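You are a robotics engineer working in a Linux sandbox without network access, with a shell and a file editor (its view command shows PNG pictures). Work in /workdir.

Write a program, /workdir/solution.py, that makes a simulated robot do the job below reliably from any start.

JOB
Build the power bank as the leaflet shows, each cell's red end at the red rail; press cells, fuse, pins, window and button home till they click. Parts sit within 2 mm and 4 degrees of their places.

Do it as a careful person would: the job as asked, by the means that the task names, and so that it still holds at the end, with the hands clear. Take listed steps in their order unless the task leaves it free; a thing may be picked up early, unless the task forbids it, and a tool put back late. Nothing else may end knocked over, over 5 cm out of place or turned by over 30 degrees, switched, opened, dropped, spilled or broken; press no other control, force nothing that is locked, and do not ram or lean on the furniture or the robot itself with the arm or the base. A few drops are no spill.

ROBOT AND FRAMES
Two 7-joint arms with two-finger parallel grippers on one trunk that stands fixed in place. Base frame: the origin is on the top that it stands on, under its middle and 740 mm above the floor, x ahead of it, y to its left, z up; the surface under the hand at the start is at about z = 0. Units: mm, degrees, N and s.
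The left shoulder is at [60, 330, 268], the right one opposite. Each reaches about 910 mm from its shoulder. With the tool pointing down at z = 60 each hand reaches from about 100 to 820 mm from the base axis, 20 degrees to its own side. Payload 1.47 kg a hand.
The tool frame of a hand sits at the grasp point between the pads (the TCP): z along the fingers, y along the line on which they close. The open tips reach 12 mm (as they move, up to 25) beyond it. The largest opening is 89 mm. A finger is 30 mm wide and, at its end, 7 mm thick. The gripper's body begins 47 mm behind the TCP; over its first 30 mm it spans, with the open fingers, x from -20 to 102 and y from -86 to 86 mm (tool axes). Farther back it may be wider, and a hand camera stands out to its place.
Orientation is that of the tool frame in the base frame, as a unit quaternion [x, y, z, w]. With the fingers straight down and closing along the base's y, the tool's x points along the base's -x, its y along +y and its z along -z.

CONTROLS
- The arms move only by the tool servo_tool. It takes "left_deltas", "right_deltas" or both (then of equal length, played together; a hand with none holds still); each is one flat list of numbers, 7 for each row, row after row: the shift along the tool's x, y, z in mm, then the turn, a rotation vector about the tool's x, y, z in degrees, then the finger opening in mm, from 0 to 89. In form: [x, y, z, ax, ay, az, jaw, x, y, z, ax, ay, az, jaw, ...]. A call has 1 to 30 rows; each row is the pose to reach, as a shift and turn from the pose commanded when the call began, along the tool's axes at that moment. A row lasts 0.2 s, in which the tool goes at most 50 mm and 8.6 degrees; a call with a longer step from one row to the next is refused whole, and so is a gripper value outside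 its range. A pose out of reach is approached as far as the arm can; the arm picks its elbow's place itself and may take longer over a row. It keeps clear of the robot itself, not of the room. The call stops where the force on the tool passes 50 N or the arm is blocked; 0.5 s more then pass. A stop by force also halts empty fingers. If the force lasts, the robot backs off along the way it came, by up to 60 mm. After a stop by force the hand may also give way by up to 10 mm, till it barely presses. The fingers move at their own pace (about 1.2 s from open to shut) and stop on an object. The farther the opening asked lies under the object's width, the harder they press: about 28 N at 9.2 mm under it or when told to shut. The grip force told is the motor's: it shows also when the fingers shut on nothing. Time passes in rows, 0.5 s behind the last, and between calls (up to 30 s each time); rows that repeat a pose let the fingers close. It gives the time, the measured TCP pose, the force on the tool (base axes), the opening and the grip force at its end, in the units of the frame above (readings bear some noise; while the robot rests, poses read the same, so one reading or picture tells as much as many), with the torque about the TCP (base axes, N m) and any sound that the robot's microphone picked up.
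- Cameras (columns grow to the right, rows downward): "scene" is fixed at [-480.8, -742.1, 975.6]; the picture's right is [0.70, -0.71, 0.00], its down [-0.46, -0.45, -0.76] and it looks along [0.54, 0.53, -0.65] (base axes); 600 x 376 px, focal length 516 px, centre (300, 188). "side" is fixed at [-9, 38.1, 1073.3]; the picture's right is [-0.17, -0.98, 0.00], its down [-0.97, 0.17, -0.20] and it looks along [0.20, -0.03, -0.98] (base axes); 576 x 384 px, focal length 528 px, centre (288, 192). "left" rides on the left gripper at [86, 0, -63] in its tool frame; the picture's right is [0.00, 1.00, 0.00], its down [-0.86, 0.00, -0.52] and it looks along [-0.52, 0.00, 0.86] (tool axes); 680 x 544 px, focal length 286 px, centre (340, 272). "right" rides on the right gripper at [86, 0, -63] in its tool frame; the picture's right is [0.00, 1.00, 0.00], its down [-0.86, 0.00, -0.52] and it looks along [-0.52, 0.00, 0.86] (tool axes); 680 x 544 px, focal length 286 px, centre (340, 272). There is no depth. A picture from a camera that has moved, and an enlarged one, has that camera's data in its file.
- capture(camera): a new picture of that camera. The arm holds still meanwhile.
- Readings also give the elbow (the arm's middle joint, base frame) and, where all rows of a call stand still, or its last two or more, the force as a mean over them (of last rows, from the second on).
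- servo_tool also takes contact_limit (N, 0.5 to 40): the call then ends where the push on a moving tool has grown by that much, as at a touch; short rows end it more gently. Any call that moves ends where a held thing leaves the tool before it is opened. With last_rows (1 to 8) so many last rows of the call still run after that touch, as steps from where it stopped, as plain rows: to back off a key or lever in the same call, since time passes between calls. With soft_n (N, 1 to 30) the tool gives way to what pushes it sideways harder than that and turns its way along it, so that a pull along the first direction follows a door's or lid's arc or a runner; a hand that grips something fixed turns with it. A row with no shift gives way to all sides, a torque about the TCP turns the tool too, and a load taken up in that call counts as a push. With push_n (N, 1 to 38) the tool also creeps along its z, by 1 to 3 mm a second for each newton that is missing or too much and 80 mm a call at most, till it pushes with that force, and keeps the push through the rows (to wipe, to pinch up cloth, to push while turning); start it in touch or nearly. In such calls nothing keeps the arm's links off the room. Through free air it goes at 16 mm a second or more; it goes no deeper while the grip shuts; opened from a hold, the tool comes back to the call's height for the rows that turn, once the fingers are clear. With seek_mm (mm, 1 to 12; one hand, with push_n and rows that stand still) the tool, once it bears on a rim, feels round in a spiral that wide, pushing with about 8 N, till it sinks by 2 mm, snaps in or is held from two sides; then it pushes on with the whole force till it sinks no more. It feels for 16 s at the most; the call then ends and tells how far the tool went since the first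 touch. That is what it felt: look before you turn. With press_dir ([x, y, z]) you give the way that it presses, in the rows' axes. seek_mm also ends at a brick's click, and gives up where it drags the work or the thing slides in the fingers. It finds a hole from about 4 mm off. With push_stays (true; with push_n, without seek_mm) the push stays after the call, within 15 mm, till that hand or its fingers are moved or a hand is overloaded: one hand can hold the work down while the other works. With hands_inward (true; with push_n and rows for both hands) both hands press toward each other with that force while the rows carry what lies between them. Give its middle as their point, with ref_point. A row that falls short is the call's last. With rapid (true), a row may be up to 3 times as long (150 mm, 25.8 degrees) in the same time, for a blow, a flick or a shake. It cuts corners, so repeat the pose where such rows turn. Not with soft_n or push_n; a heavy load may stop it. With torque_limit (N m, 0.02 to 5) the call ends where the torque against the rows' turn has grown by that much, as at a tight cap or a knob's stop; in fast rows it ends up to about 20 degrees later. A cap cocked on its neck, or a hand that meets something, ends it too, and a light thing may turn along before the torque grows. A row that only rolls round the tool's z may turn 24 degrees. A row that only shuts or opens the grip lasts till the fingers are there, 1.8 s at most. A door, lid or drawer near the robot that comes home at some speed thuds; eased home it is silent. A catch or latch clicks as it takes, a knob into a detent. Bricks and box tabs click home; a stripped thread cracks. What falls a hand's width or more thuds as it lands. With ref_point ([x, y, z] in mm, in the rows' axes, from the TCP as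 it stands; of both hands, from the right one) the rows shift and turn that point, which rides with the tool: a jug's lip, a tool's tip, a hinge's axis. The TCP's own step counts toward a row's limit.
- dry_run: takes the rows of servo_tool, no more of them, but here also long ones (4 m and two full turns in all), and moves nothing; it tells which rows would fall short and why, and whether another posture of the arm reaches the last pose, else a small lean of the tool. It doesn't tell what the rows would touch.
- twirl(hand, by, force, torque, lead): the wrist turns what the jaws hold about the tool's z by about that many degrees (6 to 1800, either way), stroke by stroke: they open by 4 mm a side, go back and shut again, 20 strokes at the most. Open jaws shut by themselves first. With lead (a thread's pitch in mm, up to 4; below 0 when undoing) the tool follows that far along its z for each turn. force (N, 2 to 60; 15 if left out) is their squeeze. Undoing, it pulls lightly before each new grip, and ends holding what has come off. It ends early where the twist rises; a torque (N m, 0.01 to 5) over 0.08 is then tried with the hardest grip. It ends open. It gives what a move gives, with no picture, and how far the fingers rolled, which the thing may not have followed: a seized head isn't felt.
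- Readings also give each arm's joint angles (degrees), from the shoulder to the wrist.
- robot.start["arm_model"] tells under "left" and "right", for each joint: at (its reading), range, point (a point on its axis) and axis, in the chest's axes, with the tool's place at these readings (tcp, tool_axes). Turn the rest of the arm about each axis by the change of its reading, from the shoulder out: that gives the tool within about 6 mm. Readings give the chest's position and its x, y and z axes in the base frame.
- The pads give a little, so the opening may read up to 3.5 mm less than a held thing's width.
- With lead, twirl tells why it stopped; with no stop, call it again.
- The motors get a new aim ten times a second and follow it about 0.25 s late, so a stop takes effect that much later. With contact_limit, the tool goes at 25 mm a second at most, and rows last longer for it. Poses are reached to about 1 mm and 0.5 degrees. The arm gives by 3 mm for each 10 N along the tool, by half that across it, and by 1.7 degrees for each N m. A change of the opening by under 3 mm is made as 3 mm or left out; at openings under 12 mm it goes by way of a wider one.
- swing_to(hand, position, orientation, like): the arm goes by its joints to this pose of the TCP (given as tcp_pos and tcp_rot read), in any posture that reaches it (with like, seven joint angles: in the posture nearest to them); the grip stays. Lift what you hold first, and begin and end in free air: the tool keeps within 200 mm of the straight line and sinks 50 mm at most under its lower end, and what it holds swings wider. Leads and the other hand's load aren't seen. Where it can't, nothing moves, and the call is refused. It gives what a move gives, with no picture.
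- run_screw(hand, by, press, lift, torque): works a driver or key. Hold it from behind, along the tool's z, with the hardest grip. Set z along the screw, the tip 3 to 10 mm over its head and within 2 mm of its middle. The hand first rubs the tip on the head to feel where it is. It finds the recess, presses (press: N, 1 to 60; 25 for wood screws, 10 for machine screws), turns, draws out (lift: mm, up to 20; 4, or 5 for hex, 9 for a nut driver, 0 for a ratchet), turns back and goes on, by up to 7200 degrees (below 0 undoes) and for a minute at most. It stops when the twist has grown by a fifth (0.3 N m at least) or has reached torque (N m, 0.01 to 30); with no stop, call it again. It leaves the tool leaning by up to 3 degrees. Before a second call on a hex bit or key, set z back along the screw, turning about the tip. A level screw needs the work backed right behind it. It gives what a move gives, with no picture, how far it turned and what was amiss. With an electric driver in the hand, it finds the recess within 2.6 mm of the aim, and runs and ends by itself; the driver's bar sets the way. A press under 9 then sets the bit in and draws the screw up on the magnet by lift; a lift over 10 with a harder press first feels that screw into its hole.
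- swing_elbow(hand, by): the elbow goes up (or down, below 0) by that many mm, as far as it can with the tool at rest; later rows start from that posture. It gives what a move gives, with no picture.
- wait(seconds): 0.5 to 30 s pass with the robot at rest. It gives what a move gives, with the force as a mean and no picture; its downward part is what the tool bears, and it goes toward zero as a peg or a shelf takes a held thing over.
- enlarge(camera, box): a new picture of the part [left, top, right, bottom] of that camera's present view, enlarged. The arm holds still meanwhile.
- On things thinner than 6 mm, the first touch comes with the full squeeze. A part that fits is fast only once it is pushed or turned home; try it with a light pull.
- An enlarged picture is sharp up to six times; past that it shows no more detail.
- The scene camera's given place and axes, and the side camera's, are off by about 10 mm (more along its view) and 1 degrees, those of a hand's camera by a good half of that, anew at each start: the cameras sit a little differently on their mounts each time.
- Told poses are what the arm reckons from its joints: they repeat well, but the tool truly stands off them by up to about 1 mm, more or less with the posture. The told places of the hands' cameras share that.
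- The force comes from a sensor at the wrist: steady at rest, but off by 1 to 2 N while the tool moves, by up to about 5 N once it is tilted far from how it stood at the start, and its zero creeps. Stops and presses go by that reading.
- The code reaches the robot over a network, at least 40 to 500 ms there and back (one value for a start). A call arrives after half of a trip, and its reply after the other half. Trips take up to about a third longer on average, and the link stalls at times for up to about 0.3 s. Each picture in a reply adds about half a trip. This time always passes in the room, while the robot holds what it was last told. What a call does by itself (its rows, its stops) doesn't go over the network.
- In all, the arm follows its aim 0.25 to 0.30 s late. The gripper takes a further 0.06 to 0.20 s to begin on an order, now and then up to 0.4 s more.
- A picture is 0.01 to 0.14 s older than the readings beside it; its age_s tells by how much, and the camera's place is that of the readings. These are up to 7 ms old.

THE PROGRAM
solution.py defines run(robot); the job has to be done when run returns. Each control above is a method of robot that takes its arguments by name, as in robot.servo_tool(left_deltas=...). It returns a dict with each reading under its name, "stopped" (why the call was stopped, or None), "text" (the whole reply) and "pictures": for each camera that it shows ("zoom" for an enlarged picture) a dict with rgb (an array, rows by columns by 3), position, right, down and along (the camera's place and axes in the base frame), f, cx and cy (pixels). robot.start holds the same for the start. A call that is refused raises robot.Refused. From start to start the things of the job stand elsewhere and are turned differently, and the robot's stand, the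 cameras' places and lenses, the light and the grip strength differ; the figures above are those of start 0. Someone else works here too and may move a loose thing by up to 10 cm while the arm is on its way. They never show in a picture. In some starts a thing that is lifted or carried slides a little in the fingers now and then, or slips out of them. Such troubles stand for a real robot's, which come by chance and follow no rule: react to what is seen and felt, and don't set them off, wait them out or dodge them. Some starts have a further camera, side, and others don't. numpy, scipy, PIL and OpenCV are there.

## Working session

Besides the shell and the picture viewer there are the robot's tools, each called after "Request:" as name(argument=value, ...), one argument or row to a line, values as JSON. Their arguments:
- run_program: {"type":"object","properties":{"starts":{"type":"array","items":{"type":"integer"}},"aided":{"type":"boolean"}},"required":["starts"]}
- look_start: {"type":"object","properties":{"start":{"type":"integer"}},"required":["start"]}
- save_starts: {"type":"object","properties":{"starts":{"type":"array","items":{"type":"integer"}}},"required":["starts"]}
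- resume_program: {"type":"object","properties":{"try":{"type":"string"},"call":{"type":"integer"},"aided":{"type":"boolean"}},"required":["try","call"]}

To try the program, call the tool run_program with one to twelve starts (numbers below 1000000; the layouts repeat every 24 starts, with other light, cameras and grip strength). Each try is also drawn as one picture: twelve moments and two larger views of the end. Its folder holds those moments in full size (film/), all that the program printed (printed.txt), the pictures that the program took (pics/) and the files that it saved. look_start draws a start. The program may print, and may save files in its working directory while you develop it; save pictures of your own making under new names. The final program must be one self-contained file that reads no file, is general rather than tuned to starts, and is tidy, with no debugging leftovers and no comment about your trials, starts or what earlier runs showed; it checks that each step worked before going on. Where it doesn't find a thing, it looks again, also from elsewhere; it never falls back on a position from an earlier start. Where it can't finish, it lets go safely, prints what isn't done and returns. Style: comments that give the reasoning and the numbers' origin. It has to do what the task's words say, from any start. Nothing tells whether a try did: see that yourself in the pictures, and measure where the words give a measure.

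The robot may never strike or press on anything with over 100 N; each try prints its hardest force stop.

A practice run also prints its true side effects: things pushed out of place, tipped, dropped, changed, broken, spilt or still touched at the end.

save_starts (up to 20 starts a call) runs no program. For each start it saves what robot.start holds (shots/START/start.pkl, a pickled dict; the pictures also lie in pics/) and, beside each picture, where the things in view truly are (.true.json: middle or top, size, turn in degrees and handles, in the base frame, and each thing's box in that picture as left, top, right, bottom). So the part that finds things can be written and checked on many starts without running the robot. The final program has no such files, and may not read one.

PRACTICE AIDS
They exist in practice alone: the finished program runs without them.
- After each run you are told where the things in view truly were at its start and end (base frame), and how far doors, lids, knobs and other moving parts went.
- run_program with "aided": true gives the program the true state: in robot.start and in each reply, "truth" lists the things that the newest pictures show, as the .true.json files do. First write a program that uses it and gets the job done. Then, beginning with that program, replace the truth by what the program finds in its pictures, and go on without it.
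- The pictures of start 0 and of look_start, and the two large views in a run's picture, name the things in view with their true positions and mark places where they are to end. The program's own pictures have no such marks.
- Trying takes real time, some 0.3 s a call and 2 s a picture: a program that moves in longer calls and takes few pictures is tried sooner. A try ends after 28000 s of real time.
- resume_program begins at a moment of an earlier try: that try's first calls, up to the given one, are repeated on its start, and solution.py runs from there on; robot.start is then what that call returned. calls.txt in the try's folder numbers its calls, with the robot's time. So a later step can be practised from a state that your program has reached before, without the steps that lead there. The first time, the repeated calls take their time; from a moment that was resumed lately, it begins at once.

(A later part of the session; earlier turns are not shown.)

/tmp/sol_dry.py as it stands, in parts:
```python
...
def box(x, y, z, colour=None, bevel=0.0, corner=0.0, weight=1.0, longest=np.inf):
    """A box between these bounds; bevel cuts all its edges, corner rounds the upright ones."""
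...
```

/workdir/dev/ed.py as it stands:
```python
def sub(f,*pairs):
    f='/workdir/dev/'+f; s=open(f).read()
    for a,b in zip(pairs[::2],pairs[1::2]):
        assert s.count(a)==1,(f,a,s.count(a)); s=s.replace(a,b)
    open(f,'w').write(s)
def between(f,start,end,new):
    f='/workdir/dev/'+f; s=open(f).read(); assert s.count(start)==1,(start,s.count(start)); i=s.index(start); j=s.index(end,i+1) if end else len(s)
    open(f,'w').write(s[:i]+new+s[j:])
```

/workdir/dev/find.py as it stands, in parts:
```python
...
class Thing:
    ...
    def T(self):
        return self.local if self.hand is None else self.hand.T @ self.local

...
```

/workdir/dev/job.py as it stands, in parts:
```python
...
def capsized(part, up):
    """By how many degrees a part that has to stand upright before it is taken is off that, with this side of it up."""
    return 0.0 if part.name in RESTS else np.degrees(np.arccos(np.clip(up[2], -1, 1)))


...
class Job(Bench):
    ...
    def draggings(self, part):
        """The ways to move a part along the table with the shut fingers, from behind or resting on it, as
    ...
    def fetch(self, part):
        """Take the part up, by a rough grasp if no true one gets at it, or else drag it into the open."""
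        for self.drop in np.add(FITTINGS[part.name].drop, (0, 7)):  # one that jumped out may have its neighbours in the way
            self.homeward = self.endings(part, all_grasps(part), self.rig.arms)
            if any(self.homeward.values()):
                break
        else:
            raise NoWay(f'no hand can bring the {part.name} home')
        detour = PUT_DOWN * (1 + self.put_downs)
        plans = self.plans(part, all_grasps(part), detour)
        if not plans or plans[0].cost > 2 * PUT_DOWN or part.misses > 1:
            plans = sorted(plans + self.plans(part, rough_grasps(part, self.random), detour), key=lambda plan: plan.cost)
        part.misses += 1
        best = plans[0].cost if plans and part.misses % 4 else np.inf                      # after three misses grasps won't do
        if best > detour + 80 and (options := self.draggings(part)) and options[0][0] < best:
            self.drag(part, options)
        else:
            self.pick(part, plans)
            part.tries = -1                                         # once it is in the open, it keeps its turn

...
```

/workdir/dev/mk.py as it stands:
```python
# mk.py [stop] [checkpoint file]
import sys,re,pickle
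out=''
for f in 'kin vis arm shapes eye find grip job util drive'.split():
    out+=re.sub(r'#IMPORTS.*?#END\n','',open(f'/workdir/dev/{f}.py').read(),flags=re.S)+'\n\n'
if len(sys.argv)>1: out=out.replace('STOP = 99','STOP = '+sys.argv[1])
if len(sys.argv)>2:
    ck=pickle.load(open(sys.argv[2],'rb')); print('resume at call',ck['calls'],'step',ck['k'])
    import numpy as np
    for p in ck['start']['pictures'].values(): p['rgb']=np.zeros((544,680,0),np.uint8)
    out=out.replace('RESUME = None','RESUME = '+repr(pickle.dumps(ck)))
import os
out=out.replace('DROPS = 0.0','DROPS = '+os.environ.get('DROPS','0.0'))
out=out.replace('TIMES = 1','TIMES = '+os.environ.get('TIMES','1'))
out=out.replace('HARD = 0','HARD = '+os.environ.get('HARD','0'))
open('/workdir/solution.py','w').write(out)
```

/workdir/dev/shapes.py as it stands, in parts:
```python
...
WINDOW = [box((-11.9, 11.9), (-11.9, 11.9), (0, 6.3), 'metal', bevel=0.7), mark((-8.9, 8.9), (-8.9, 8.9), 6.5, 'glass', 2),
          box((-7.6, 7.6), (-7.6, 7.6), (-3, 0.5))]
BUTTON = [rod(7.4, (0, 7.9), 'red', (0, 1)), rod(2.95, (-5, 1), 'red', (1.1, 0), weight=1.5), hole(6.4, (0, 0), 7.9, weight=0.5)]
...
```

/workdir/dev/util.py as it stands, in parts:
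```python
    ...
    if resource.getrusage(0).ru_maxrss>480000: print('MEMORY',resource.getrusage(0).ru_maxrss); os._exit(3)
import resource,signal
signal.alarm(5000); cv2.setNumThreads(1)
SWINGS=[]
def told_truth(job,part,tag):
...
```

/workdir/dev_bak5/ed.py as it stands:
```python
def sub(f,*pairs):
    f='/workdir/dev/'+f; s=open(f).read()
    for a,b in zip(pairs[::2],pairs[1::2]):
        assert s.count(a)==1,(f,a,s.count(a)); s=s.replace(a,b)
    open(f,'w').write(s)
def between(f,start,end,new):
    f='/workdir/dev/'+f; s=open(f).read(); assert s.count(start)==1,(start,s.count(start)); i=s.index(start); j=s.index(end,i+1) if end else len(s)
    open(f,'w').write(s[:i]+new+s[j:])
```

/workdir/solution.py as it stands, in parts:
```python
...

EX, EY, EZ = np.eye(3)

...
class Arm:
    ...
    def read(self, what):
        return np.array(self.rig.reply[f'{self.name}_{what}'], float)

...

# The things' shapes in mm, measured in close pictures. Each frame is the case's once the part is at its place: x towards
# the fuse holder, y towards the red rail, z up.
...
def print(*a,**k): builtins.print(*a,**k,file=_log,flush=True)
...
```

```bash
cd /workdir/dev; cat arm.py
```

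```text
#IMPORTS
from vis import *
#END

# The room, as the arms' spheres may use it. The left forearm starts almost against the side wall.
SIDE_WALL_Y, BACK_WALL_X = 492.0, 635.0
SHELF_X, SHELF_Z = 415.0, 640.0
LEAFLET_FOOT_X, LEAFLET_LEAN, LEAFLET_TOP = 412.0, 0.55, 280.0
LEAFLET_Y = (-420.0, 240.0)
FIXTURES = [((0, 0, 0), (0, 0, 60), 52), ((-80, 0, 105), (55, 0, 105), 36), ((-10, 0, 110), (-330, 0, 900), 28),
            ((-300, -70, 900), (-300, 70, 900), 90), ((380, -570, 10), (330, -640, 10), 110)]    # mast, its head, cloth
# Parked, an arm is clear of the work, and its shoulder's bulge is turned away so that the other can reach past its foot.
PARKED = {'left': (115, 40, -120, 130, 10, 55, 0), 'right': (45, -35, -70, 120, -25, 80, 0)}
BERTH = 9.0                                                         # the robot stops this much farther from itself than we do from walls
FEET = np.array([(60.0, 330.0, 0.0), (60.0, -330.0, 0.0)])          # under the shoulders
CLUTTER_TOP = 48.0                                                  # nothing on the table, the built bank too, is higher


class Failed(Exception):
    """A step that didn't work."""


class NoWay(Failed):
    """An arm can't get there."""


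class Slipped(Failed):
    """A part has moved in the fingers or fallen out of them."""


class Refusal(Failed):
    """The robot has refused a call, and has not moved."""


def to_segment(points, a, b):
    a, b = np.asarray(a, float), np.asarray(b, float)
    t = np.clip((points - a) @ (b - a) / max((b - a) @ (b - a), 1e-9), 0, 1)
    return np.linalg.norm(points - a - t[..., None] * (b - a), axis=-1)


def tip_reach(gap):
    """How far the finger tips reach beyond the TCP: they ride on 55 mm links, and reach 12 mm when wide open."""
    return np.sqrt(55.0 ** 2 - (gap / 2 - 9.035) ** 2) - 30.04


def foot_room(tools, gap):
    """How far the hand at each of these poses is from where the robot halts it short of an arm's foot. The hand's
    outermost spots and the two rounded boxes round a foot are fitted to what dry_run tells, to about 4 mm."""
    spots = np.array([(x, a * y, z) for a in (-1, 1) for x, y, z in
                      ((0, 0.54 * gap, tip_reach(gap) - 13), (1, 38 + 0.38 * gap, -50), (89.5, 4, -80), (-38, 13, -97))])
    points = (spots @ tools[:, :3, :3].transpose(0, 2, 1) + tools[:, None, :3, 3])[:, :, None] - FEET
    return np.min([np.linalg.norm(np.maximum(np.abs(points - middle) - half, 0), axis=-1).min(axis=(1, 2)) - radius
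                   for middle, half, radius in (((9, 0, 65), (19, 8, 12), 72), ((2, 0, 180), (7, 0, 100), 78.5))], axis=0)


class Arm:
    """One arm: what it reads, where it has room, and how it gets there."""

    def __init__(self, rig, name):
        self.rig, self.name = rig, name
        self.chain = Chain(rig.robot.start, name)
        self.other = None
        self.jaw = 89.0
        self.load = []                                              # spheres round what the hand holds, in the tool frame
        self.overrun = np.zeros(3)                                  # from where the hand stopped back to where its load fell
        self.aim = self.T                                           # the pose last commanded
        self.parked = False
        self.refused = []                                           # the swings that the robot would not make on this trip
        self.random = np.random.default_rng(1)
        self.learn()

    def read(self, what):
        return np.array(self.rig.reply[f'{self.name}_{what}'], float)

    @property
    def T(self):
        return pose(Rotation.from_quat(self.read('tcp_rot')).as_matrix(), self.read('tcp_pos'))

    @property
    def q(self):
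        return self.read('joint angles')

    @property
    def gap(self):
        return float(self.read('finger_gap'))

    @property
    def span(self):
        """How wide the fingers stand or are about to."""
        return max(self.jaw, self.gap)

    def clearance(self, Q, floor=None, other=None, near=False, jaw=None):
        """The least room in mm that each posture leaves. The hand counts against the table only if a floor height is
        given, and not against the other hand if near. other: the other arm's posture, or False to leave it out.
        jaw: the opening, if not the present one."""
        jaw = self.span if jaw is None else jaw
        C, r, link = self.chain.spheres(Q, jaw, self.load)
        x, y, z = C[..., 0], C[..., 1], C[..., 2]
        hand = link >= 7
        leaflet = np.maximum.reduce([(LEAFLET_FOOT_X + LEAFLET_LEAN * z - x) / np.hypot(1, LEAFLET_LEAN),
                                     z - LEAFLET_TOP, LEAFLET_Y[0] - y, y - LEAFLET_Y[1]])
        shelf = np.hypot(np.maximum(SHELF_X - x, 0), np.maximum(SHELF_Z - z, 0))
        table = np.where(hand, 1e3 if floor is None else z - floor + 15, z - 35)
        if floor is None:
            leaflet = np.where(link == 8, 1e3, leaflet + 15 * hand)
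        room = [SIDE_WALL_Y - y, BACK_WALL_X - x, leaflet, shelf, table]
        room += [to_segment(C, a, b) - radius for a, b, radius in FIXTURES]
        least = (np.minimum.reduce(room) - r)[:, link > 0].min(axis=1)
        least = np.minimum(least, foot_room(self.chain.poses(Q), jaw) + 8)
        at_foot = hand[:, None] & (floor is None)                   # at work beside a foot, that finer measure decides
        i, j = np.nonzero((link[:, None] - link >= 3) & (link != 5) | (link[:, None] >= 7) & (link == 5))
        berth = np.where(at_foot & (link == 0), -15, BERTH * (link <= 1))[i, j]
        least = np.minimum(least, (np.linalg.norm(C[:, i] - C[:, j], axis=2) - r[i] - r[j] - berth).min(axis=1))
        if other is not False:
            D, s, their = self.other.chain.spheres(self.other.q if other is None else other, self.other.span, self.other.load)
            apart = np.sqrt(np.maximum((C ** 2).sum(2)[..., None] + (D[0] ** 2).sum(1) - 2 * C @ D[0].T, 0)) - r[:, None] - s
            apart -= np.where(at_foot & (their == 0), -15, BERTH * ((link[:, None] < 7) | (their < 7)))
            if near:
                apart[:, (link[:, None] >= 7) & (their >= 7) & ((link[:, None] == 8) | (their == 8))] = 1e3
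            least = np.minimum(least, apart.min(axis=(1, 2)))
        return least

    def strain(self, Q, **how):
        """What speaks against each posture: little room, a joint near its end, a stretched elbow, a straight wrist, or an
        upright upper arm with the elbow's axis across the shoulder's. There the servo would throw the arm about."""
        room = self.clearance(Q, **how)
        slack = np.minimum(Q - self.chain.low, self.chain.high - Q).min(axis=1)
        cost = 3 * np.maximum(40 - room, 0) + 3 * np.maximum(20 - slack, 0) + 2 * np.maximum(35 - Q[:, 3], 0)
        knot = np.hypot(Q[:, 1], np.abs(Q[:, 2]) - 90)
        cost += 1.5 * np.maximum(20 - Q[:, 5], 0) + 3 * np.maximum(30 - knot, 0)
        return np.where((room > 8) & (Q[:, 5] > 0) & (knot > 15), cost, np.inf)

    def learn(self, n=5000):
        """Gather postures with room all round, with the tool over the table and pointing down or up to 60 degrees off."""
        draw = self.random.uniform
        z = unit(np.column_stack([draw(-1.2, 1.2, (n, 2)) * draw(0, 1, (n, 1)) ** 0.5, -np.ones(n)]))
        T = np.array([frame(x, z, p) for x, z, p in zip(draw(-1, 1, (n, 3)), z, draw((60, -480, 20), (470, 470, 330), (n, 3)))])
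        seeds = draw((-90, -70, -120, 50, -170, 0, -90), (140, 80, 120, 170, 170, 140, 90), (n, 7))
        Q, _ = self.chain.solve(T, seeds, rounds=25, margin=10)
        self.known = Q[(np.concatenate([self.clearance(part, other=False) for part in np.array_split(Q, 10)]) > 10) & (Q[:, 5] > 0)]
        self.known[:, 6] = 0

    def seeds(self, poses, n):
        """For each pose n known postures that come near it, with the last joint rolled to suit."""
        _, A, p, R = self.chain.forward(self.known)
        off = np.linalg.norm(poses[:, None, :3, 3] - p, axis=2) + 200 * np.linalg.norm(poses[:, None, :3, 2] - R[:, :, 2], axis=2)
        near = np.argsort(off * self.random.uniform(1, 1.8, off.shape), axis=1)[:, :n]
        x = np.einsum('knij,ki->knj', R[near], poses[:, :3, 0])
        Q = self.known[near]
        Q[..., 6] = np.degrees(np.arctan2(x[..., 1], x[..., 0])) * np.sign(A[0, 6] @ R[0, :, 2])
        return Q.reshape(-1, 7)

    def postures(self, options, tries=16, start=None, **how):
        """For several runs of poses: the postures at a run's first pose from which the tool can be servoed through the
        rest, best first, as (costs, which run, postures). start: the posture that the arm comes from."""
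        options = np.asarray(options)
        start = self.q if start is None else start
        run = np.repeat(np.arange(len(options)), tries)
        seeds = self.seeds(options[:, -1], tries)
        seeds[::tries] = start
        Q, ok = self.chain.solve(options[run, -1], seeds, rounds=25, margin=7)
        Q, run, cost = Q[ok], run[ok], np.zeros(ok.sum())
        for k in reversed(range(options.shape[1])):
            if len(Q):
                before = Q
                Q, ok = self.chain.solve(options[run, k], Q, rounds=15)
                cost = np.maximum(cost, self.strain(Q, **how))
                ok &= (np.abs(Q - before).max(axis=1) < 45) & np.isfinite(cost)
                Q, run, cost = Q[ok], run[ok], cost[ok]
        cost = cost + np.abs(Q - start) @ (1, 1, 0.7, 1, 0.6, 0.6, 0.25) / 6
        order = np.argsort(cost)
        return cost[order], run[order], Q[order]

    def swingable(self, Q):
        """Whether swing_to will keep to each posture: it looks for another where the hand is high, a joint is near its
        end, the wrist is nearly straight, or the upper arm is upright, leans far out or far back under an open elbow."""
        Q = np.atleast_2d(Q)
        slack = np.minimum(Q - self.chain.low, self.chain.high - Q).min(axis=1)
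        return ((self.chain.forward(Q)[2][:, 2] < 390) & (slack > 15) & (Q[:, 5] > 25) & (np.abs(np.abs(Q[:, 1]) - 50) < 40)
                & (Q[:, 1] > np.minimum(-55, 89 - Q[:, 3])))

    def strays(self, q):
        """The posture and those that swing_to may take for it: it moves the elbow's circle by up to 8 degrees."""
        P, A, p, _ = self.chain.forward(q)
        idle = np.linalg.svd(np.hstack([np.cross(A[0], p - P[0]), 200 * A[0]]).T)[2][-1]
        return q + np.outer((0, -8, 8), idle / np.abs(idle).max())

    def free(self, a, b, floor=CLUTTER_TOP + 8):
        """Whether a swing from a to b has room. A start that is tighter than asked may be left, but not made tighter."""
        t = np.linspace(0, np.abs(b - a).max(), int(np.abs(b - a).max() / 4) + 2)
        for end, need in zip(self.strays(b), (14, 5, 5)):
            room = self.clearance(np.linspace(a, end, len(t)), floor)
            if (room < np.minimum(need, room[0] - 2 + 0.1 * t)).any():
                return False
        return self.stations(a, b) is not None

    def stations(self, a, b):
        """Where to halt on the joint-straight way from a to b so that the tool stays near a straight line in between,
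        as swing_to asks; None if a halt would fall on a posture that it doesn't keep to. Nor does it keep to that way
        if a load would tip by 50 degrees on it, or clearly more than at its end."""
        Q = np.linspace(a, b, 25)
        (_, _, p, R), fit_to_halt, at, halts = self.chain.forward(Q), self.swingable(Q), 0, []

        def direct(i, k):
            tips = np.degrees(np.arccos(np.clip(R[i:k + 1, 2] @ R[i, 2], -1, 1))) * bool(self.load)
            return (to_segment(p[i:k + 1], p[i], p[k]).max() < 150 and p[i:k + 1, 2].min() > min(p[i, 2], p[k, 2]) - 30
                    and tips.max() < np.clip(tips[-1] + 7, 20, 42)
                    and all(np.abs(Q[[i, k]] - ends).max() > 0.3 * np.ptp(ends, axis=0).max() for ends in self.refused))

        while at < 24:
            at = next((k for k in range(24, at, -1) if fit_to_halt[k] and direct(at, k)), None)
            if at is None:
                return None
            halts.append(Q[at])
        return halts

    def route(self, goal):
        """Postures to go through, joint-straight, from here to the goal: two trees of random steps grown till they meet."""
        start = self.q
        if self.free(start, goal):
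            return [goal]
        trees = [[(start, None)], [(goal, None)]]
        for k in range(900):
            grown, facing = trees[k % 2], trees[1 - k % 2]
            aim = start + (goal - start) * self.random.random() + self.random.normal(0, 8 + k / 8, 7)
            i = int(np.argmin([np.linalg.norm(q - aim) for q, _ in grown]))
            q = grown[i][0] + (aim - grown[i][0]) * min(1, 60 / np.linalg.norm(aim - grown[i][0]))
            if not self.swingable(q)[0] or self.clearance(q, CLUTTER_TOP + 8)[0] < 14 or not self.free(grown[i][0], q):
                continue
            grown.append((q, i))
            j = int(np.argmin([np.linalg.norm(p - q) for p, _ in facing]))
            if not self.free(*(q, facing[j][0])[::1 if k % 2 == 0 else -1]):
                continue
            halves = []
            for tree, i in zip(trees, (len(grown) - 1, j) if k % 2 == 0 else (j, len(grown) - 1)):
                halves.append([])
                while i is not None:
                    halves[-1].append(tree[i][0])
                    i = tree[i][1]
            path, short = halves[0][::-1] + halves[1], []
            while len(path) > 1:
                i = next((i for i in range(len(path) - 1, 1, -1) if self.free(path[0], path[i])), 1)
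                path = path[i:]
                short.append(path[0])
            return short
        return None

    def swing(self, q):
        """Swing to q; whether the arm got to that very posture."""
        aim = self.chain.pose_of(q)
        self.parked = False
        q0 = self.q  #DEV
        try:
            reply = self.rig.call('swing_to', hand=self.name, position=aim[:3, 3].tolist(),
                                  orientation=Rotation.from_matrix(aim[:3, :3]).as_quat().tolist(), like=q.tolist())
        except Refusal:
            print('SWING REFUSED', self.name, q0.round(1).tolist(), q.round(1).tolist(), self.other.q.tolist(), self.jaw, self.other.jaw)  #DEV
            self.refused.append(np.array([self.q, q]))
            return False
        self.aim = self.T
        SWINGS.append((self.name, q0, q, self.q, self.other.q, self.jaw, self.other.jaw))  #DEV
        if np.abs(self.q - q).max() > 8: print('SWING OFF', self.name, np.round(q), self.q - np.round(q))  #DEV
        if reply['stopped']:
            raise Failed(f"the {self.name} arm was stopped: {reply['stopped']}")
        return np.abs(self.q - q).max() < 10

    def rows(self, poses):
        steps = inv(self.aim) @ np.array(poses)
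        rows = np.column_stack([steps[:, :3, 3], Rotation.from_matrix(steps[:, :3, :3]).as_rotvec(degrees=True), [self.jaw] * len(steps)])
        return {self.name + '_deltas': rows.ravel().tolist()}

    def permitted(self, poses):
        """Whether the robot, which keeps clear of itself by rules of its own, would servo through these poses."""
        text = self.rig.call('dry_run', **self.rows(poses))['text']
        print('   dry', self.name, text if 'fall short' in text else 'ok')  #DEV
        return 'fall short' not in text

    def servo(self, poses, jaw=None, bearing=False, **options):
        """Go through these poses. Rows count from the pose last commanded, which is never told: it is reckoned from the
        readings, which scatter round it by 0.3 mm, unless the hand is bearing on something."""
        if jaw is not None:
            self.jaw = float(np.clip(jaw, 0, 89))
        self.parked = self.parked and distance(poses[-1], self.aim) < 1
        reply = self.rig.call('servo_tool', **self.rows(poses), **options)
        astray = reply['stopped'] or not bearing and (distance(poses[-1], self.T) > 1.2 or angle_between(poses[-1], self.T) > 0.7)
        self.aim = between(poses[-1], self.T, 1 if astray else 0 if bearing else 0.3)
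        return reply

    def steps(self, A, B, step):
        n = int(np.clip(np.ceil(max(distance(A, B) / step, angle_between(A, B) / 7)), 1, 30))
        return [between(A, B, k / n) for k in range(1, n + 1)]

    def line(self, T, jaw=None, step=25.0, **options):
        return self.servo(self.steps(self.aim, T, step), jaw, **options)

    def set_jaw(self, jaw):
        return self.servo([self.aim], jaw, bearing=True)

    def open_wide(self, jaws=(89, 65, 45)):
        """Open the fingers as far as there is room for them: they hide least from the camera then."""
        need = min(5, self.clearance(self.q)[0] - 1)
        jaw = next((jaw for jaw in jaws if self.clearance(self.q, jaw=jaw)[0] > need), 0)
        if jaw > self.jaw:
            self.set_jaw(jaw)

    def foresee(self, poses, q=None):
        """The postures that servoing through these poses leads to, as far as it gets, and whether it gets through.
        The servo moves the joints as little as it can."""
        Q, A = ([self.q], self.aim) if q is None else ([q], self.chain.pose_of(q))
        for B in poses:
            for T in self.steps(A, B, 30):
                q, ok = self.chain.solve(T, Q[-1], rounds=8)
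                if not ok[0] or np.abs(q[0] - Q[-1]).max() > 20:
                    return np.array(Q), False
                Q.append(q[0])
            A = B
        return np.array(Q), True

    def ease(self, q):
        """A posture fit for swinging that the servo links with q by a straight line, or None."""
        T = self.chain.pose_of(q)
        T = T @ spin(EZ, np.clip(q[6], -150, 150) - q[6])
        for spot, lean in (((330, 150, 200), 0), ((450, 70, 270), 0), ((400, 250, 220), 0), ((260, 60, 200), 0), ((330, 150, 200), 1)):
            axes = T if lean else frame(T[:3, 0] - 0.5 * T[:3, 2] * np.sign(T[2, 0]), -EZ)
            way, _ = self.foresee([pose(axes[:3, :3], np.multiply(spot, (1, self.chain.side, 1)))], q)
            room = self.clearance(way)
            for k in np.nonzero(self.swingable(way) & (np.minimum.accumulate(room) > min(8, room[0] - 2)))[0]:
                if (self.clearance(self.strays(way[k]), CLUTTER_TOP + 8) > (16, 8, 8)).all():
                    return way[k]
        return None

    def lowest(self, T):
        """The height of the lowest point of the fingers and their load, with the tool at T."""
        spheres = [((x, y * (self.span / 2 + 7), tip_reach(self.span)), 0) for x in (-16, 16) for y in (-1, 1)] + self.load
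        return min(apply(T, centre)[2] - radius for centre, radius in spheres)

    def glide(self, poses, limit=np.inf, **how):
        """Servo straight to the first of these poses, if all the way through the rest stays under that strain."""
        way, through = self.foresee(poses)
        strain, room = self.strain(way, **how), self.clearance(way, **how)
        tight = strain >= limit + 30
        leaving = np.logical_and.accumulate(tight & (room > min(room[0] - 3, 8)))          # a tight start may be left
        if not through or strain[-1] >= limit or (tight & ~leaving).any() or room.min() < 28 and not self.permitted(poses):
            return False
        if distance(self.aim, poses[0]) > 0.5 or angle_between(self.aim, poses[0]) > 0.3:
            if self.line(poses[0], step=30)['stopped']:
                raise Failed(f"the {self.name} arm was stopped on its way: {self.rig.reply['stopped']}")
        return True

    def swing_near(self, q):
        """Swing to q, or to a posture near it from which the servo can go on. False if there is no way."""
        goal, out = self.ease(q), self.ease(self.q)
        if goal is None:
            return False
        if out is not None and not self.free(self.q, goal):
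            self.glide([self.chain.pose_of(out)])
        self.refused = []
        for _ in range(6):                                          # after a refusal or another posture: plan anew from there
            path = self.route(goal)
            if path is None:
                return False
            halts = [halt for a, b in zip([self.q, *path], path) for halt in self.stations(a, b) or [b]]
            if all(self.swing(halt) for halt in halts) or distance(self.T, self.chain.pose_of(goal)) < 10 and not self.refused:
                return True
        return False

    def travel(self, poses, **how):
        """Bring the tool to the first of these poses, in a posture from which it can be servoed through the rest: in a
        straight line where that leaves room, else by the joints."""
        self.rise()
        if self.glide(poses, 25, **how):
            return
        _, _, Q = self.postures([poses], tries=40, **how)
        if len(Q) and self.glide(poses, self.strain(Q[:1], **how)[0] + 25, **how):
            return
        tried = []
        for q in Q:
            if len(tried) < 5 and all(np.abs(q - p).max() > 12 for p in tried):
                tried.append(q)
                if self.swing_near(q) and self.glide(poses, **how):
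                    return
        if not self.glide(poses, **how):
            print('NOWAY', self.name, len(Q), len(tried), poses[0][:3, 3], poses[-1][:3, 3])  #DEV
            raise NoWay(f'there is no way for the {self.name} arm')

    def travel_any(self, runs, **how):
        """Travel to the first of these runs that there is a way to; returns its number."""
        for k, poses in enumerate(runs):
            with contextlib.suppress(NoWay):
                self.travel(poses, **how)
                return k
        raise NoWay(f'there is no way for the {self.name} arm')

    def lift(self, height, step=25.0):
        """Lift the hand by that much: straight up or, where the robot halts it beside an arm's foot, on a slant."""
        outward, top = unit((self.aim[:3, 3] - FEET[int(self.aim[1, 3] < 0)]) * (1, 1, 0)), self.aim[2, 3] + height
        back = self.aim[:3, 2] * (1, 1, 0) / min(self.aim[2, 2], -0.6)                     # along its own axis
        ways = [EZ + aside for aside in (0, 0.2 * outward, back, 0.4 * outward, 0.7 * outward, back + 0.5 * outward, 1.5 * outward)]
        for way, choosy in [(way, choosy) for choosy in (True, False) for way in ways]:
            goal = shift(*(top - self.aim[2, 3]) * way) @ self.aim
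            room = foot_room(np.array([self.aim, *self.steps(self.aim, goal, 5)]), self.span)
            if choosy and (room.min() < min(room[0] - 0.5, 8) or self.clearance(self.q)[0] < 20 and not self.permitted([goal])):
                continue
            if way[:2].any() and self.clearance(self.foresee([goal])[0]).min() < min(self.clearance(self.q)[0] - 3, 6):
                continue
            self.line(goal, step=step)
            if self.T[2, 3] > top - 3:
                return
        raise Failed(f'the {self.name} hand cannot be lifted')

    def rise(self):
        """Lift the hand till it is above everything on the table."""
        missing = CLUTTER_TOP + 12 - self.lowest(self.aim)
        if missing > 1:
            self.lift(missing)

    def park(self):
        if not self.parked:
            self.rise()
            goal = np.r_[PARKED[self.name][:6], np.clip(self.q[6], -140, 140)]
            if not self.swing_near(goal):
                self.travel([self.chain.pose_of(goal)])
                self.swing_near(goal)
            if np.abs(self.q - goal).max() > 8: print('PARK OFF', self.name, self.q - goal)  #DEV
            self.parked = True


class Rig:
    """The robot with its two arms and its latest readings."""

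    def __init__(self, robot, kind=Arm):
        self.robot, self.reply, self.clicks = robot, robot.start, 0
        self.left, self.right = self.arms = kind(self, 'left'), kind(self, 'right')
        self.left.other, self.right.other = self.right, self.left

    def call(self, control, **arguments):
        """Use one of the robot's controls, count the clicks that it hears, and see that the hands still hold their parts."""
        self.calls = getattr(self, 'calls', 0) + 1  #DEV
        starts = [hand.read('tcp_pos') for hand in self.arms]
        try:
            reply = getattr(self.robot, control)(**arguments)
        except self.robot.Refused as refusal:
            raise Refusal(f'{control} was refused: {refusal}') from None
        if control == 'dry_run': return reply  #DEV
        self.clicks += sum(line.startswith('heard') and ('snap' in line or 'click' in line) for line in reply['text'].splitlines())
        if 'heard' in reply['text'] or reply['stopped'] and 'as was asked' not in reply['stopped']: print('   !!', self.calls, control, [l for l in reply['text'].splitlines() if l.startswith('heard')], reply['stopped'])  #DEV
        if 'would meet' in reply['text']: print('   !! would meet', self.calls, [(h.name, reply[h.name + '_joint angles'], h.clearance(np.array(reply[h.name + '_joint angles'])).round()) for h in self.arms], 0)  #DEV
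        self.truth = reply.get('truth')  #DEV
        if 'left_tcp_pos' in reply:
            self.reply = reply
        for hand, start in zip(self.arms, starts):
            if hand.load and (hand.gap < hand.jaw + 1.2 or f'({hand.name} hand): the held thing left' in str(reply['stopped'])):
                way = start - hand.read('tcp_pos')
                hand.load, hand.aim, hand.overrun = [], hand.T, way * min(0.5, 35 / (np.linalg.norm(way) + 1))
                raise Slipped(f'the {hand.name} hand has lost its part')
        return reply
```

```bash
cd /workdir/dev; cat > /tmp/e1.py <<'E'
from ed import *
sub('shapes.py',"          box((-7.6, 7.6), (-7.6, 7.6), (-3, 0.5))]","          box((-7.4, 7.4), (-7.4, 7.4), (-3, 0.5), 'edge', bevel=0.4, weight=2)]")
sub('job.py',"""        if best > detour + 80 and (options := self.draggings(part)) and options[0][0] < best:
""","""        awkward = best > detour + 80 + 0.5 * capsized(part, part.T[2, :3])                 # dragging doesn't right a part
        if awkward and (options := self.draggings(part)) and options[0][0] + 8 * (part.misses - 1) < best:
""")
sub('util.py','signal.alarm(5000)','signal.alarm(ALARM)','import resource,signal\n','import resource,signal\nALARM = 2600\n')
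sub('mk.py',"out=out.replace('HARD = 0'","out=out.replace('ALARM = 2600','ALARM = '+os.environ.get('ALARM','2600'))\nout=out.replace('HARD = 0'")
E
PYTHONPATH=$PYTHONPATH:. python3 /tmp/e1.py; cd /workdir; ALARM=700 DROPS=1.0 TIMES=3 python3 dev/mk.py 17 runs/043_start45/ck16.pkl
```

```text
resume at call 959 step 16
```

Request:
resume_program(
  try="043_start45",
  call=959,
)

```text
start 45: the program ran to its end; ended at 1803 s after 181 calls; force stops 0; side effects: none; picture: runs/046_start45/film.png
truly, at the start (base frame, mm): power bank case middle [226.0, -76.0, 13.0], turned -91.0 degrees; socket board middle [179.0, 389.0, 8.0], turned 58.0 degrees; torch module middle [309.0, 358.0, 8.0], turned 98.0 degrees; cell pad middle [228.0, -312.0, 14.0], turned -90.0 degrees; cell pad middle [183.0, -312.0, 14.0], turned -90.0 degrees; power bank lid middle [310.0, -312.0, 18.0], turned -90.0 degrees; flat fuse middle [233.0, 125.0, 7.0], turned -161.0 degrees; round cell middle [213.0, 334.0, 9.0], turned 70.0 degrees; round cell middle [313.0, 239.0, 14.0], turned 90.0 degrees; round cell middle [313.0, 203.0, 14.0], turned -90.0 degrees; round cell middle [313.0, 167.0, 14.0], turned -90.0 degrees; round cell middle [313.0, 131.0, 14.0], turned 90.0 degrees; round cell middle [329.0, 76.0, 13.0], turned 87.0 degrees; corner pin middle [238.0, 189.0, 11.0], turned 161.0 degrees; corner pin middle [344.0, 294.0, 11.0], turned -175.0 degrees; corner pin middle [230.0, 275.0, 11.0], turned -54.0 degrees
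truly, at the end (base frame, mm): power bank case middle [221.0, -67.0, 13.0], turned -93.0 degrees; socket board middle [201.0, -134.0, 11.0], turned -92.0 degrees; torch module middle [243.0, -136.0, 11.0], turned -93.0 degrees; power bank lid middle [221.0, -67.0, 26.0], turned -93.0 degrees; corner pin middle [253.0, 28.0, 16.0], turned -105.0 degrees; corner pin middle [245.0, -165.0, 15.0], turned -123.0 degrees; corner pin middle [197.0, 30.0, 16.0], turned -105.0 degrees; corner pin middle [189.0, -162.0, 16.0], turned 33.0 degrees; display window middle [200.0, -134.0, 31.0], turned -93.0 degrees; button cap middle [153.0, 109.0, 11.0], turned 150.0 degrees; blue t-shirt middle [397.0, -594.0, 46.0], its own corners (two of the hem, then the upper outer ends) [[354.0, -692.0, 2.0], [372.0, -660.0, 1.0], [436.0, -691.0, 30.0], [422.0, -690.0, 4.0]], the middle of its top edge [418.0, -535.0, 79.0], 12% lying open; lid tray middle [258.0, -312.0, 6.0], turned -90.0 degrees; folded work shirt middle [77.0, -594.0, 29.0], turned -89.0 degrees; folded work shirt middle [83.0, -590.0, 9.0], turned -91.0 degrees; cell tray middle [258.0, 185.0, 9.0], turned -90.0 degrees
```

```bash
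cd /workdir; grep -E "^(plan|drag |inspect|FAILED|SLIPPED|SABOT|put down|proceed|grasp|hover|set |home|====|   !!)" runs/046_start45/log.txt | cut -c1-200 | head -70
```

```text
==== 16 window call 959 clock 1452 real 2 cpu 3 rss 115
inspect window 0.85 [196.46  92.06  12.79] [196.21  92.42  12.99] up [ 0. -0.  1.]
plan [(23.9, 'left', 23.8, 10), (25.3, 'left', 23.8, 10), (25.8, 'right', 23.8, 10), (25.8, 'left', 23.8, 10), (26.0, 'right', 23.8, 10)] picks 34 {'left': 108, 'right': 76}
grasp left 23.8 [ 0.    0.   26.59] [ 0. -0. -1.]  foot [133.81]
hover window 0.73 [ 0.16  0.41  0.42 -0.01  0.08  0.05] lean 0.0 p003
proceed install 6.7
SABOTAGE window 1.0 [317.76 -20.82  94.54]
SLIPPED the left hand has lost its part 983
inspect window 0.86 [309.81 -99.6    3.88] [309.61 -98.3    4.79] up [-0.  0.  1.]
plan [(19.2, 'left', 23.8, 10), (19.5, 'left', 23.8, 10), (19.8, 'left', 23.8, 10), (22.0, 'left', 23.8, 10), (23.2, 'left', 23.8, 2)] picks 43 {'left': 108, 'right': 76}
grasp left 23.8 [ 0.    0.   25.69] [ 0. -0. -1.]  foot [203.53]
hover window 0.92 [ 0.22 -0.25  0.08  0.01 -0.08  0.14] lean 0.0 p013
proceed install 12.0
SABOTAGE window 0.15 [314.   -21.63  99.92]
   !! 1041 servo_tool ['heard: thud'] None
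SLIPPED the left hand has lost its part 1043
inspect window 0.9 [318.71  -8.35   5.01] [318.8   -8.32   4.88] up [ 0.  0. -1.]
plan [(153.4, 'left', 23.8, 2), (153.6, 'left', 23.8, 2), (154.3, 'right', 23.8, 2), (154.7, 'left', 23.8, 2), (154.8, 'left', 23.8, 2)] picks 1308 {'left': 108, 'right': 76}
grasp left 23.8 [-3.88  0.   28.36] [-0.71 -0.    0.71]  foot [257.91]
hover window 0.83 [ 0.01 -0.17  0.18  0.14 -0.09 -0.  ] lean 45.0 p019
proceed put_down 50.0
put down window 44 [(109, [320.0, -24.0, 40.0]), (109, [320.0, -94.0, 40.0]), (111, [320.0, -116.0, 40.0])]
inspect window 0.8 [320.03   0.17  23.15] [319.52   0.75  11.88] up [ 0. -1.  0.]
plan [(47.9, 'left', 23.8, 10), (50.4, 'right', 23.8, 10), (51.9, 'left', 23.8, 2), (54.4, 'right', 23.8, 2), (142.8, 'right', 23.8, 2)] picks 28 {'left': 108, 'right': 76}
grasp left 23.8 [ 8.12  0.   32.61] [-0.71 -0.   -0.71]  foot [221.27]
hover window 0.67 [0.01 0.14 0.18 0.17 0.   0.29] lean 45.0 p022
proceed install 15.8
SABOTAGE window 0.15 [327.76  31.3  108.19]
   !! 1095 servo_tool ['heard: thud'] None
SLIPPED the left hand has lost its part 1097
inspect window 0.82 [293.46   5.94   4.53] [293.62   5.97   4.79] up [ 0. -0.  1.]
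plan [(22.3, 'left', 23.8, 10), (22.5, 'left', 23.8, 10), (22.6, 'left', 23.8, 10), (26.2, 'right', 23.8, 10), (26.3, 'left', 23.8, 2)] picks 40 {'left': 108, 'right': 76}
grasp left 23.8 [-3.    0.   25.69] [ 0.  0. -1.]  foot [255.77]
hover window 0.86 [-0.11  0.09  0.25  0.07 -0.02 -0.04] lean 0.0 p028
proceed install 10.4
   !! 1131 servo_tool ['heard: snap'] None
set window nudge (0, 0) drop 0.0 over [0.73 0.19 0.61]
home window 0.94 [-0.38 -0.14  0.37 -0.37 -0.32 -0.43] p031
==== 17 button call 1137 clock 1798 real 249 cpu 116 rss 225
```

```bash
cd /workdir; rm -rf dev_bak6; cp -r dev dev_bak6; cat > dev/mkfinal.py <<'E'
# mkfinal.py [out] : the final, self-contained program
import re,sys,ast
HEAD=open('/workdir/dev/head.txt').read()
SECTIONS={'kin':'Poses and kinematics','vis':'Shapes, and fitting them to pictures','arm':'Moving the arms','shapes':"The things' shapes",
          'eye':"The hands' cameras",'find':'Finding things','grip':'Grasps','job':'The job'}
out=HEAD
for f,title in SECTIONS.items():
    s=re.sub(r'#IMPORTS.*?#END\n','',open(f'/workdir/dev/{f}.py').read(),flags=re.S)
    s=''.join(l for l in s.splitlines(True) if '#DEV' not in l)
    if f=='kin':
        k=s.index('EX, EY, EZ'); out+=s[:k].rstrip()+'\n'; s=s[k:]
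    s=re.sub(r'^from scipy.spatial import ConvexHull\n','',s,flags=re.M).strip('\n')
    gap='\n\n\n' if s.startswith(('class','def')) else '\n\n'
    out+='\n\n'+f'# ==== {title} '.ljust(120,'=')+gap+s+'\n'
out=re.sub(r'\n\n\n(    [^\n])',r'\n\n\1',out)
ast.parse(out)
open(sys.argv[1] if len(sys.argv)>1 else '/workdir/solution.py','w').write(out)
E
cat > dev/lint.py <<'E'
import ast,re,sys,builtins
s=open(sys.argv[1]).read(); t=ast.parse(s); L=s.split('\n')
print('lines',len(L),'long',[(i+1,len(l)) for i,l in enumerate(L) if len(l)>int(sys.argv[2] if len(sys.argv)>2 else 140)])
used={}
for n in ast.walk(t):
    if isinstance(n,ast.Name) and isinstance(n.ctx,ast.Load): used[n.id]=1
    if isinstance(n,ast.Attribute) and isinstance(n.ctx,ast.Load): used[n.attr]=1
defs=set()
for n in ast.walk(t):
    if isinstance(n,(ast.FunctionDef,ast.ClassDef)): defs.add(n.name)
    if isinstance(n,ast.Name) and isinstance(n.ctx,ast.Store): defs.add(n.id)
    if isinstance(n,ast.Attribute) and isinstance(n.ctx,ast.Store): defs.add(n.attr)
    if isinstance(n,ast.arg): defs.add(n.arg)
    if isinstance(n,ast.alias): defs.add(n.asname or n.name)
    if isinstance(n,ast.ExceptHandler) and n.name: defs.add(n.name)
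print('unused',[d for d in defs if d not in used])
print('undefined',{n.id for n in ast.walk(t) if isinstance(n,ast.Name) and isinstance(n.ctx,ast.Load) and n.id not in defs and not hasattr(builtins,n.id)})
print('no doc',[n.name for n in ast.walk(t) if isinstance(n,(ast.FunctionDef,ast.ClassDef)) and not ast.get_docstring(n) and n.name!='__init__'])
for f in ast.walk(t):
    if isinstance(f,ast.FunctionDef):
        st={n.id for n in ast.walk(f) if isinstance(n,ast.Name) and isinstance(n.ctx,ast.Store)}|{a.arg for a in f.args.args}
        ld={n.id for n in ast.walk(f) if isinstance(n,ast.Name) and isinstance(n.ctx,ast.Load)}
        if st-ld-{'_','self'}: print('unused local',f.name,st-ld-{'_','self'})
print('self attrs never set',{n.attr for n in ast.walk(t) if isinstance(n,ast.Attribute) and isinstance(n.value,ast.Name) and n.value.id in('self','hand','part','pic','thing','case','giver','taker') and n.attr not in defs})
E
echo '"""x"""' > dev/head.txt; python3 dev/mkfinal.py /tmp/final.py; python3 dev/lint.py /tmp/final.py; python3 -c "import pyflakes" ; python3 --version
```

```text
lines 2559 long [(1033, 148), (1034, 145), (1054, 150), (1059, 144), (1268, 142), (1343, 146), (1385, 144), (1434, 146), (1486, 147), (1525, 149), (1601, 143), (1691, 142), (1956, 143), (2075, 155), (2160, 142), (2202, 142), (2220, 145), (2316, 146), (2377, 154), (2420, 145)]
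unused ['_', 'on_level']
undefined {'ConvexHull'}
no doc ['unit', 'turn', 'pose', 'shift', 'spin', 'inv', 'apply', 'distance', 'angle_between', 'band', 'offset_of', 'to_segment', 'hole', 'told_camera', 'run', 'forward', 'poses', 'pose_of', 'placed', 'eye', 'project', 'rays', 'on_level', 'inside', 'read', 'T', 'q', 'gap', 'rows', 'steps', 'line', 'set_jaw', 'park', 'develop', 'enlarged', 'T', 'place', 'lose', 'leeway', 'known', 'rim', 'let_go', 'hand_over', 'build', 'direct', 'judged', 'tool']
unused local meetings {'taker'}
self attrs never set set()
Python 3.13.15Traceback (most recent call last):
  File "<string>", line 1, in <module>
    import pyflakes
ModuleNotFoundError: No module named 'pyflakes'
```

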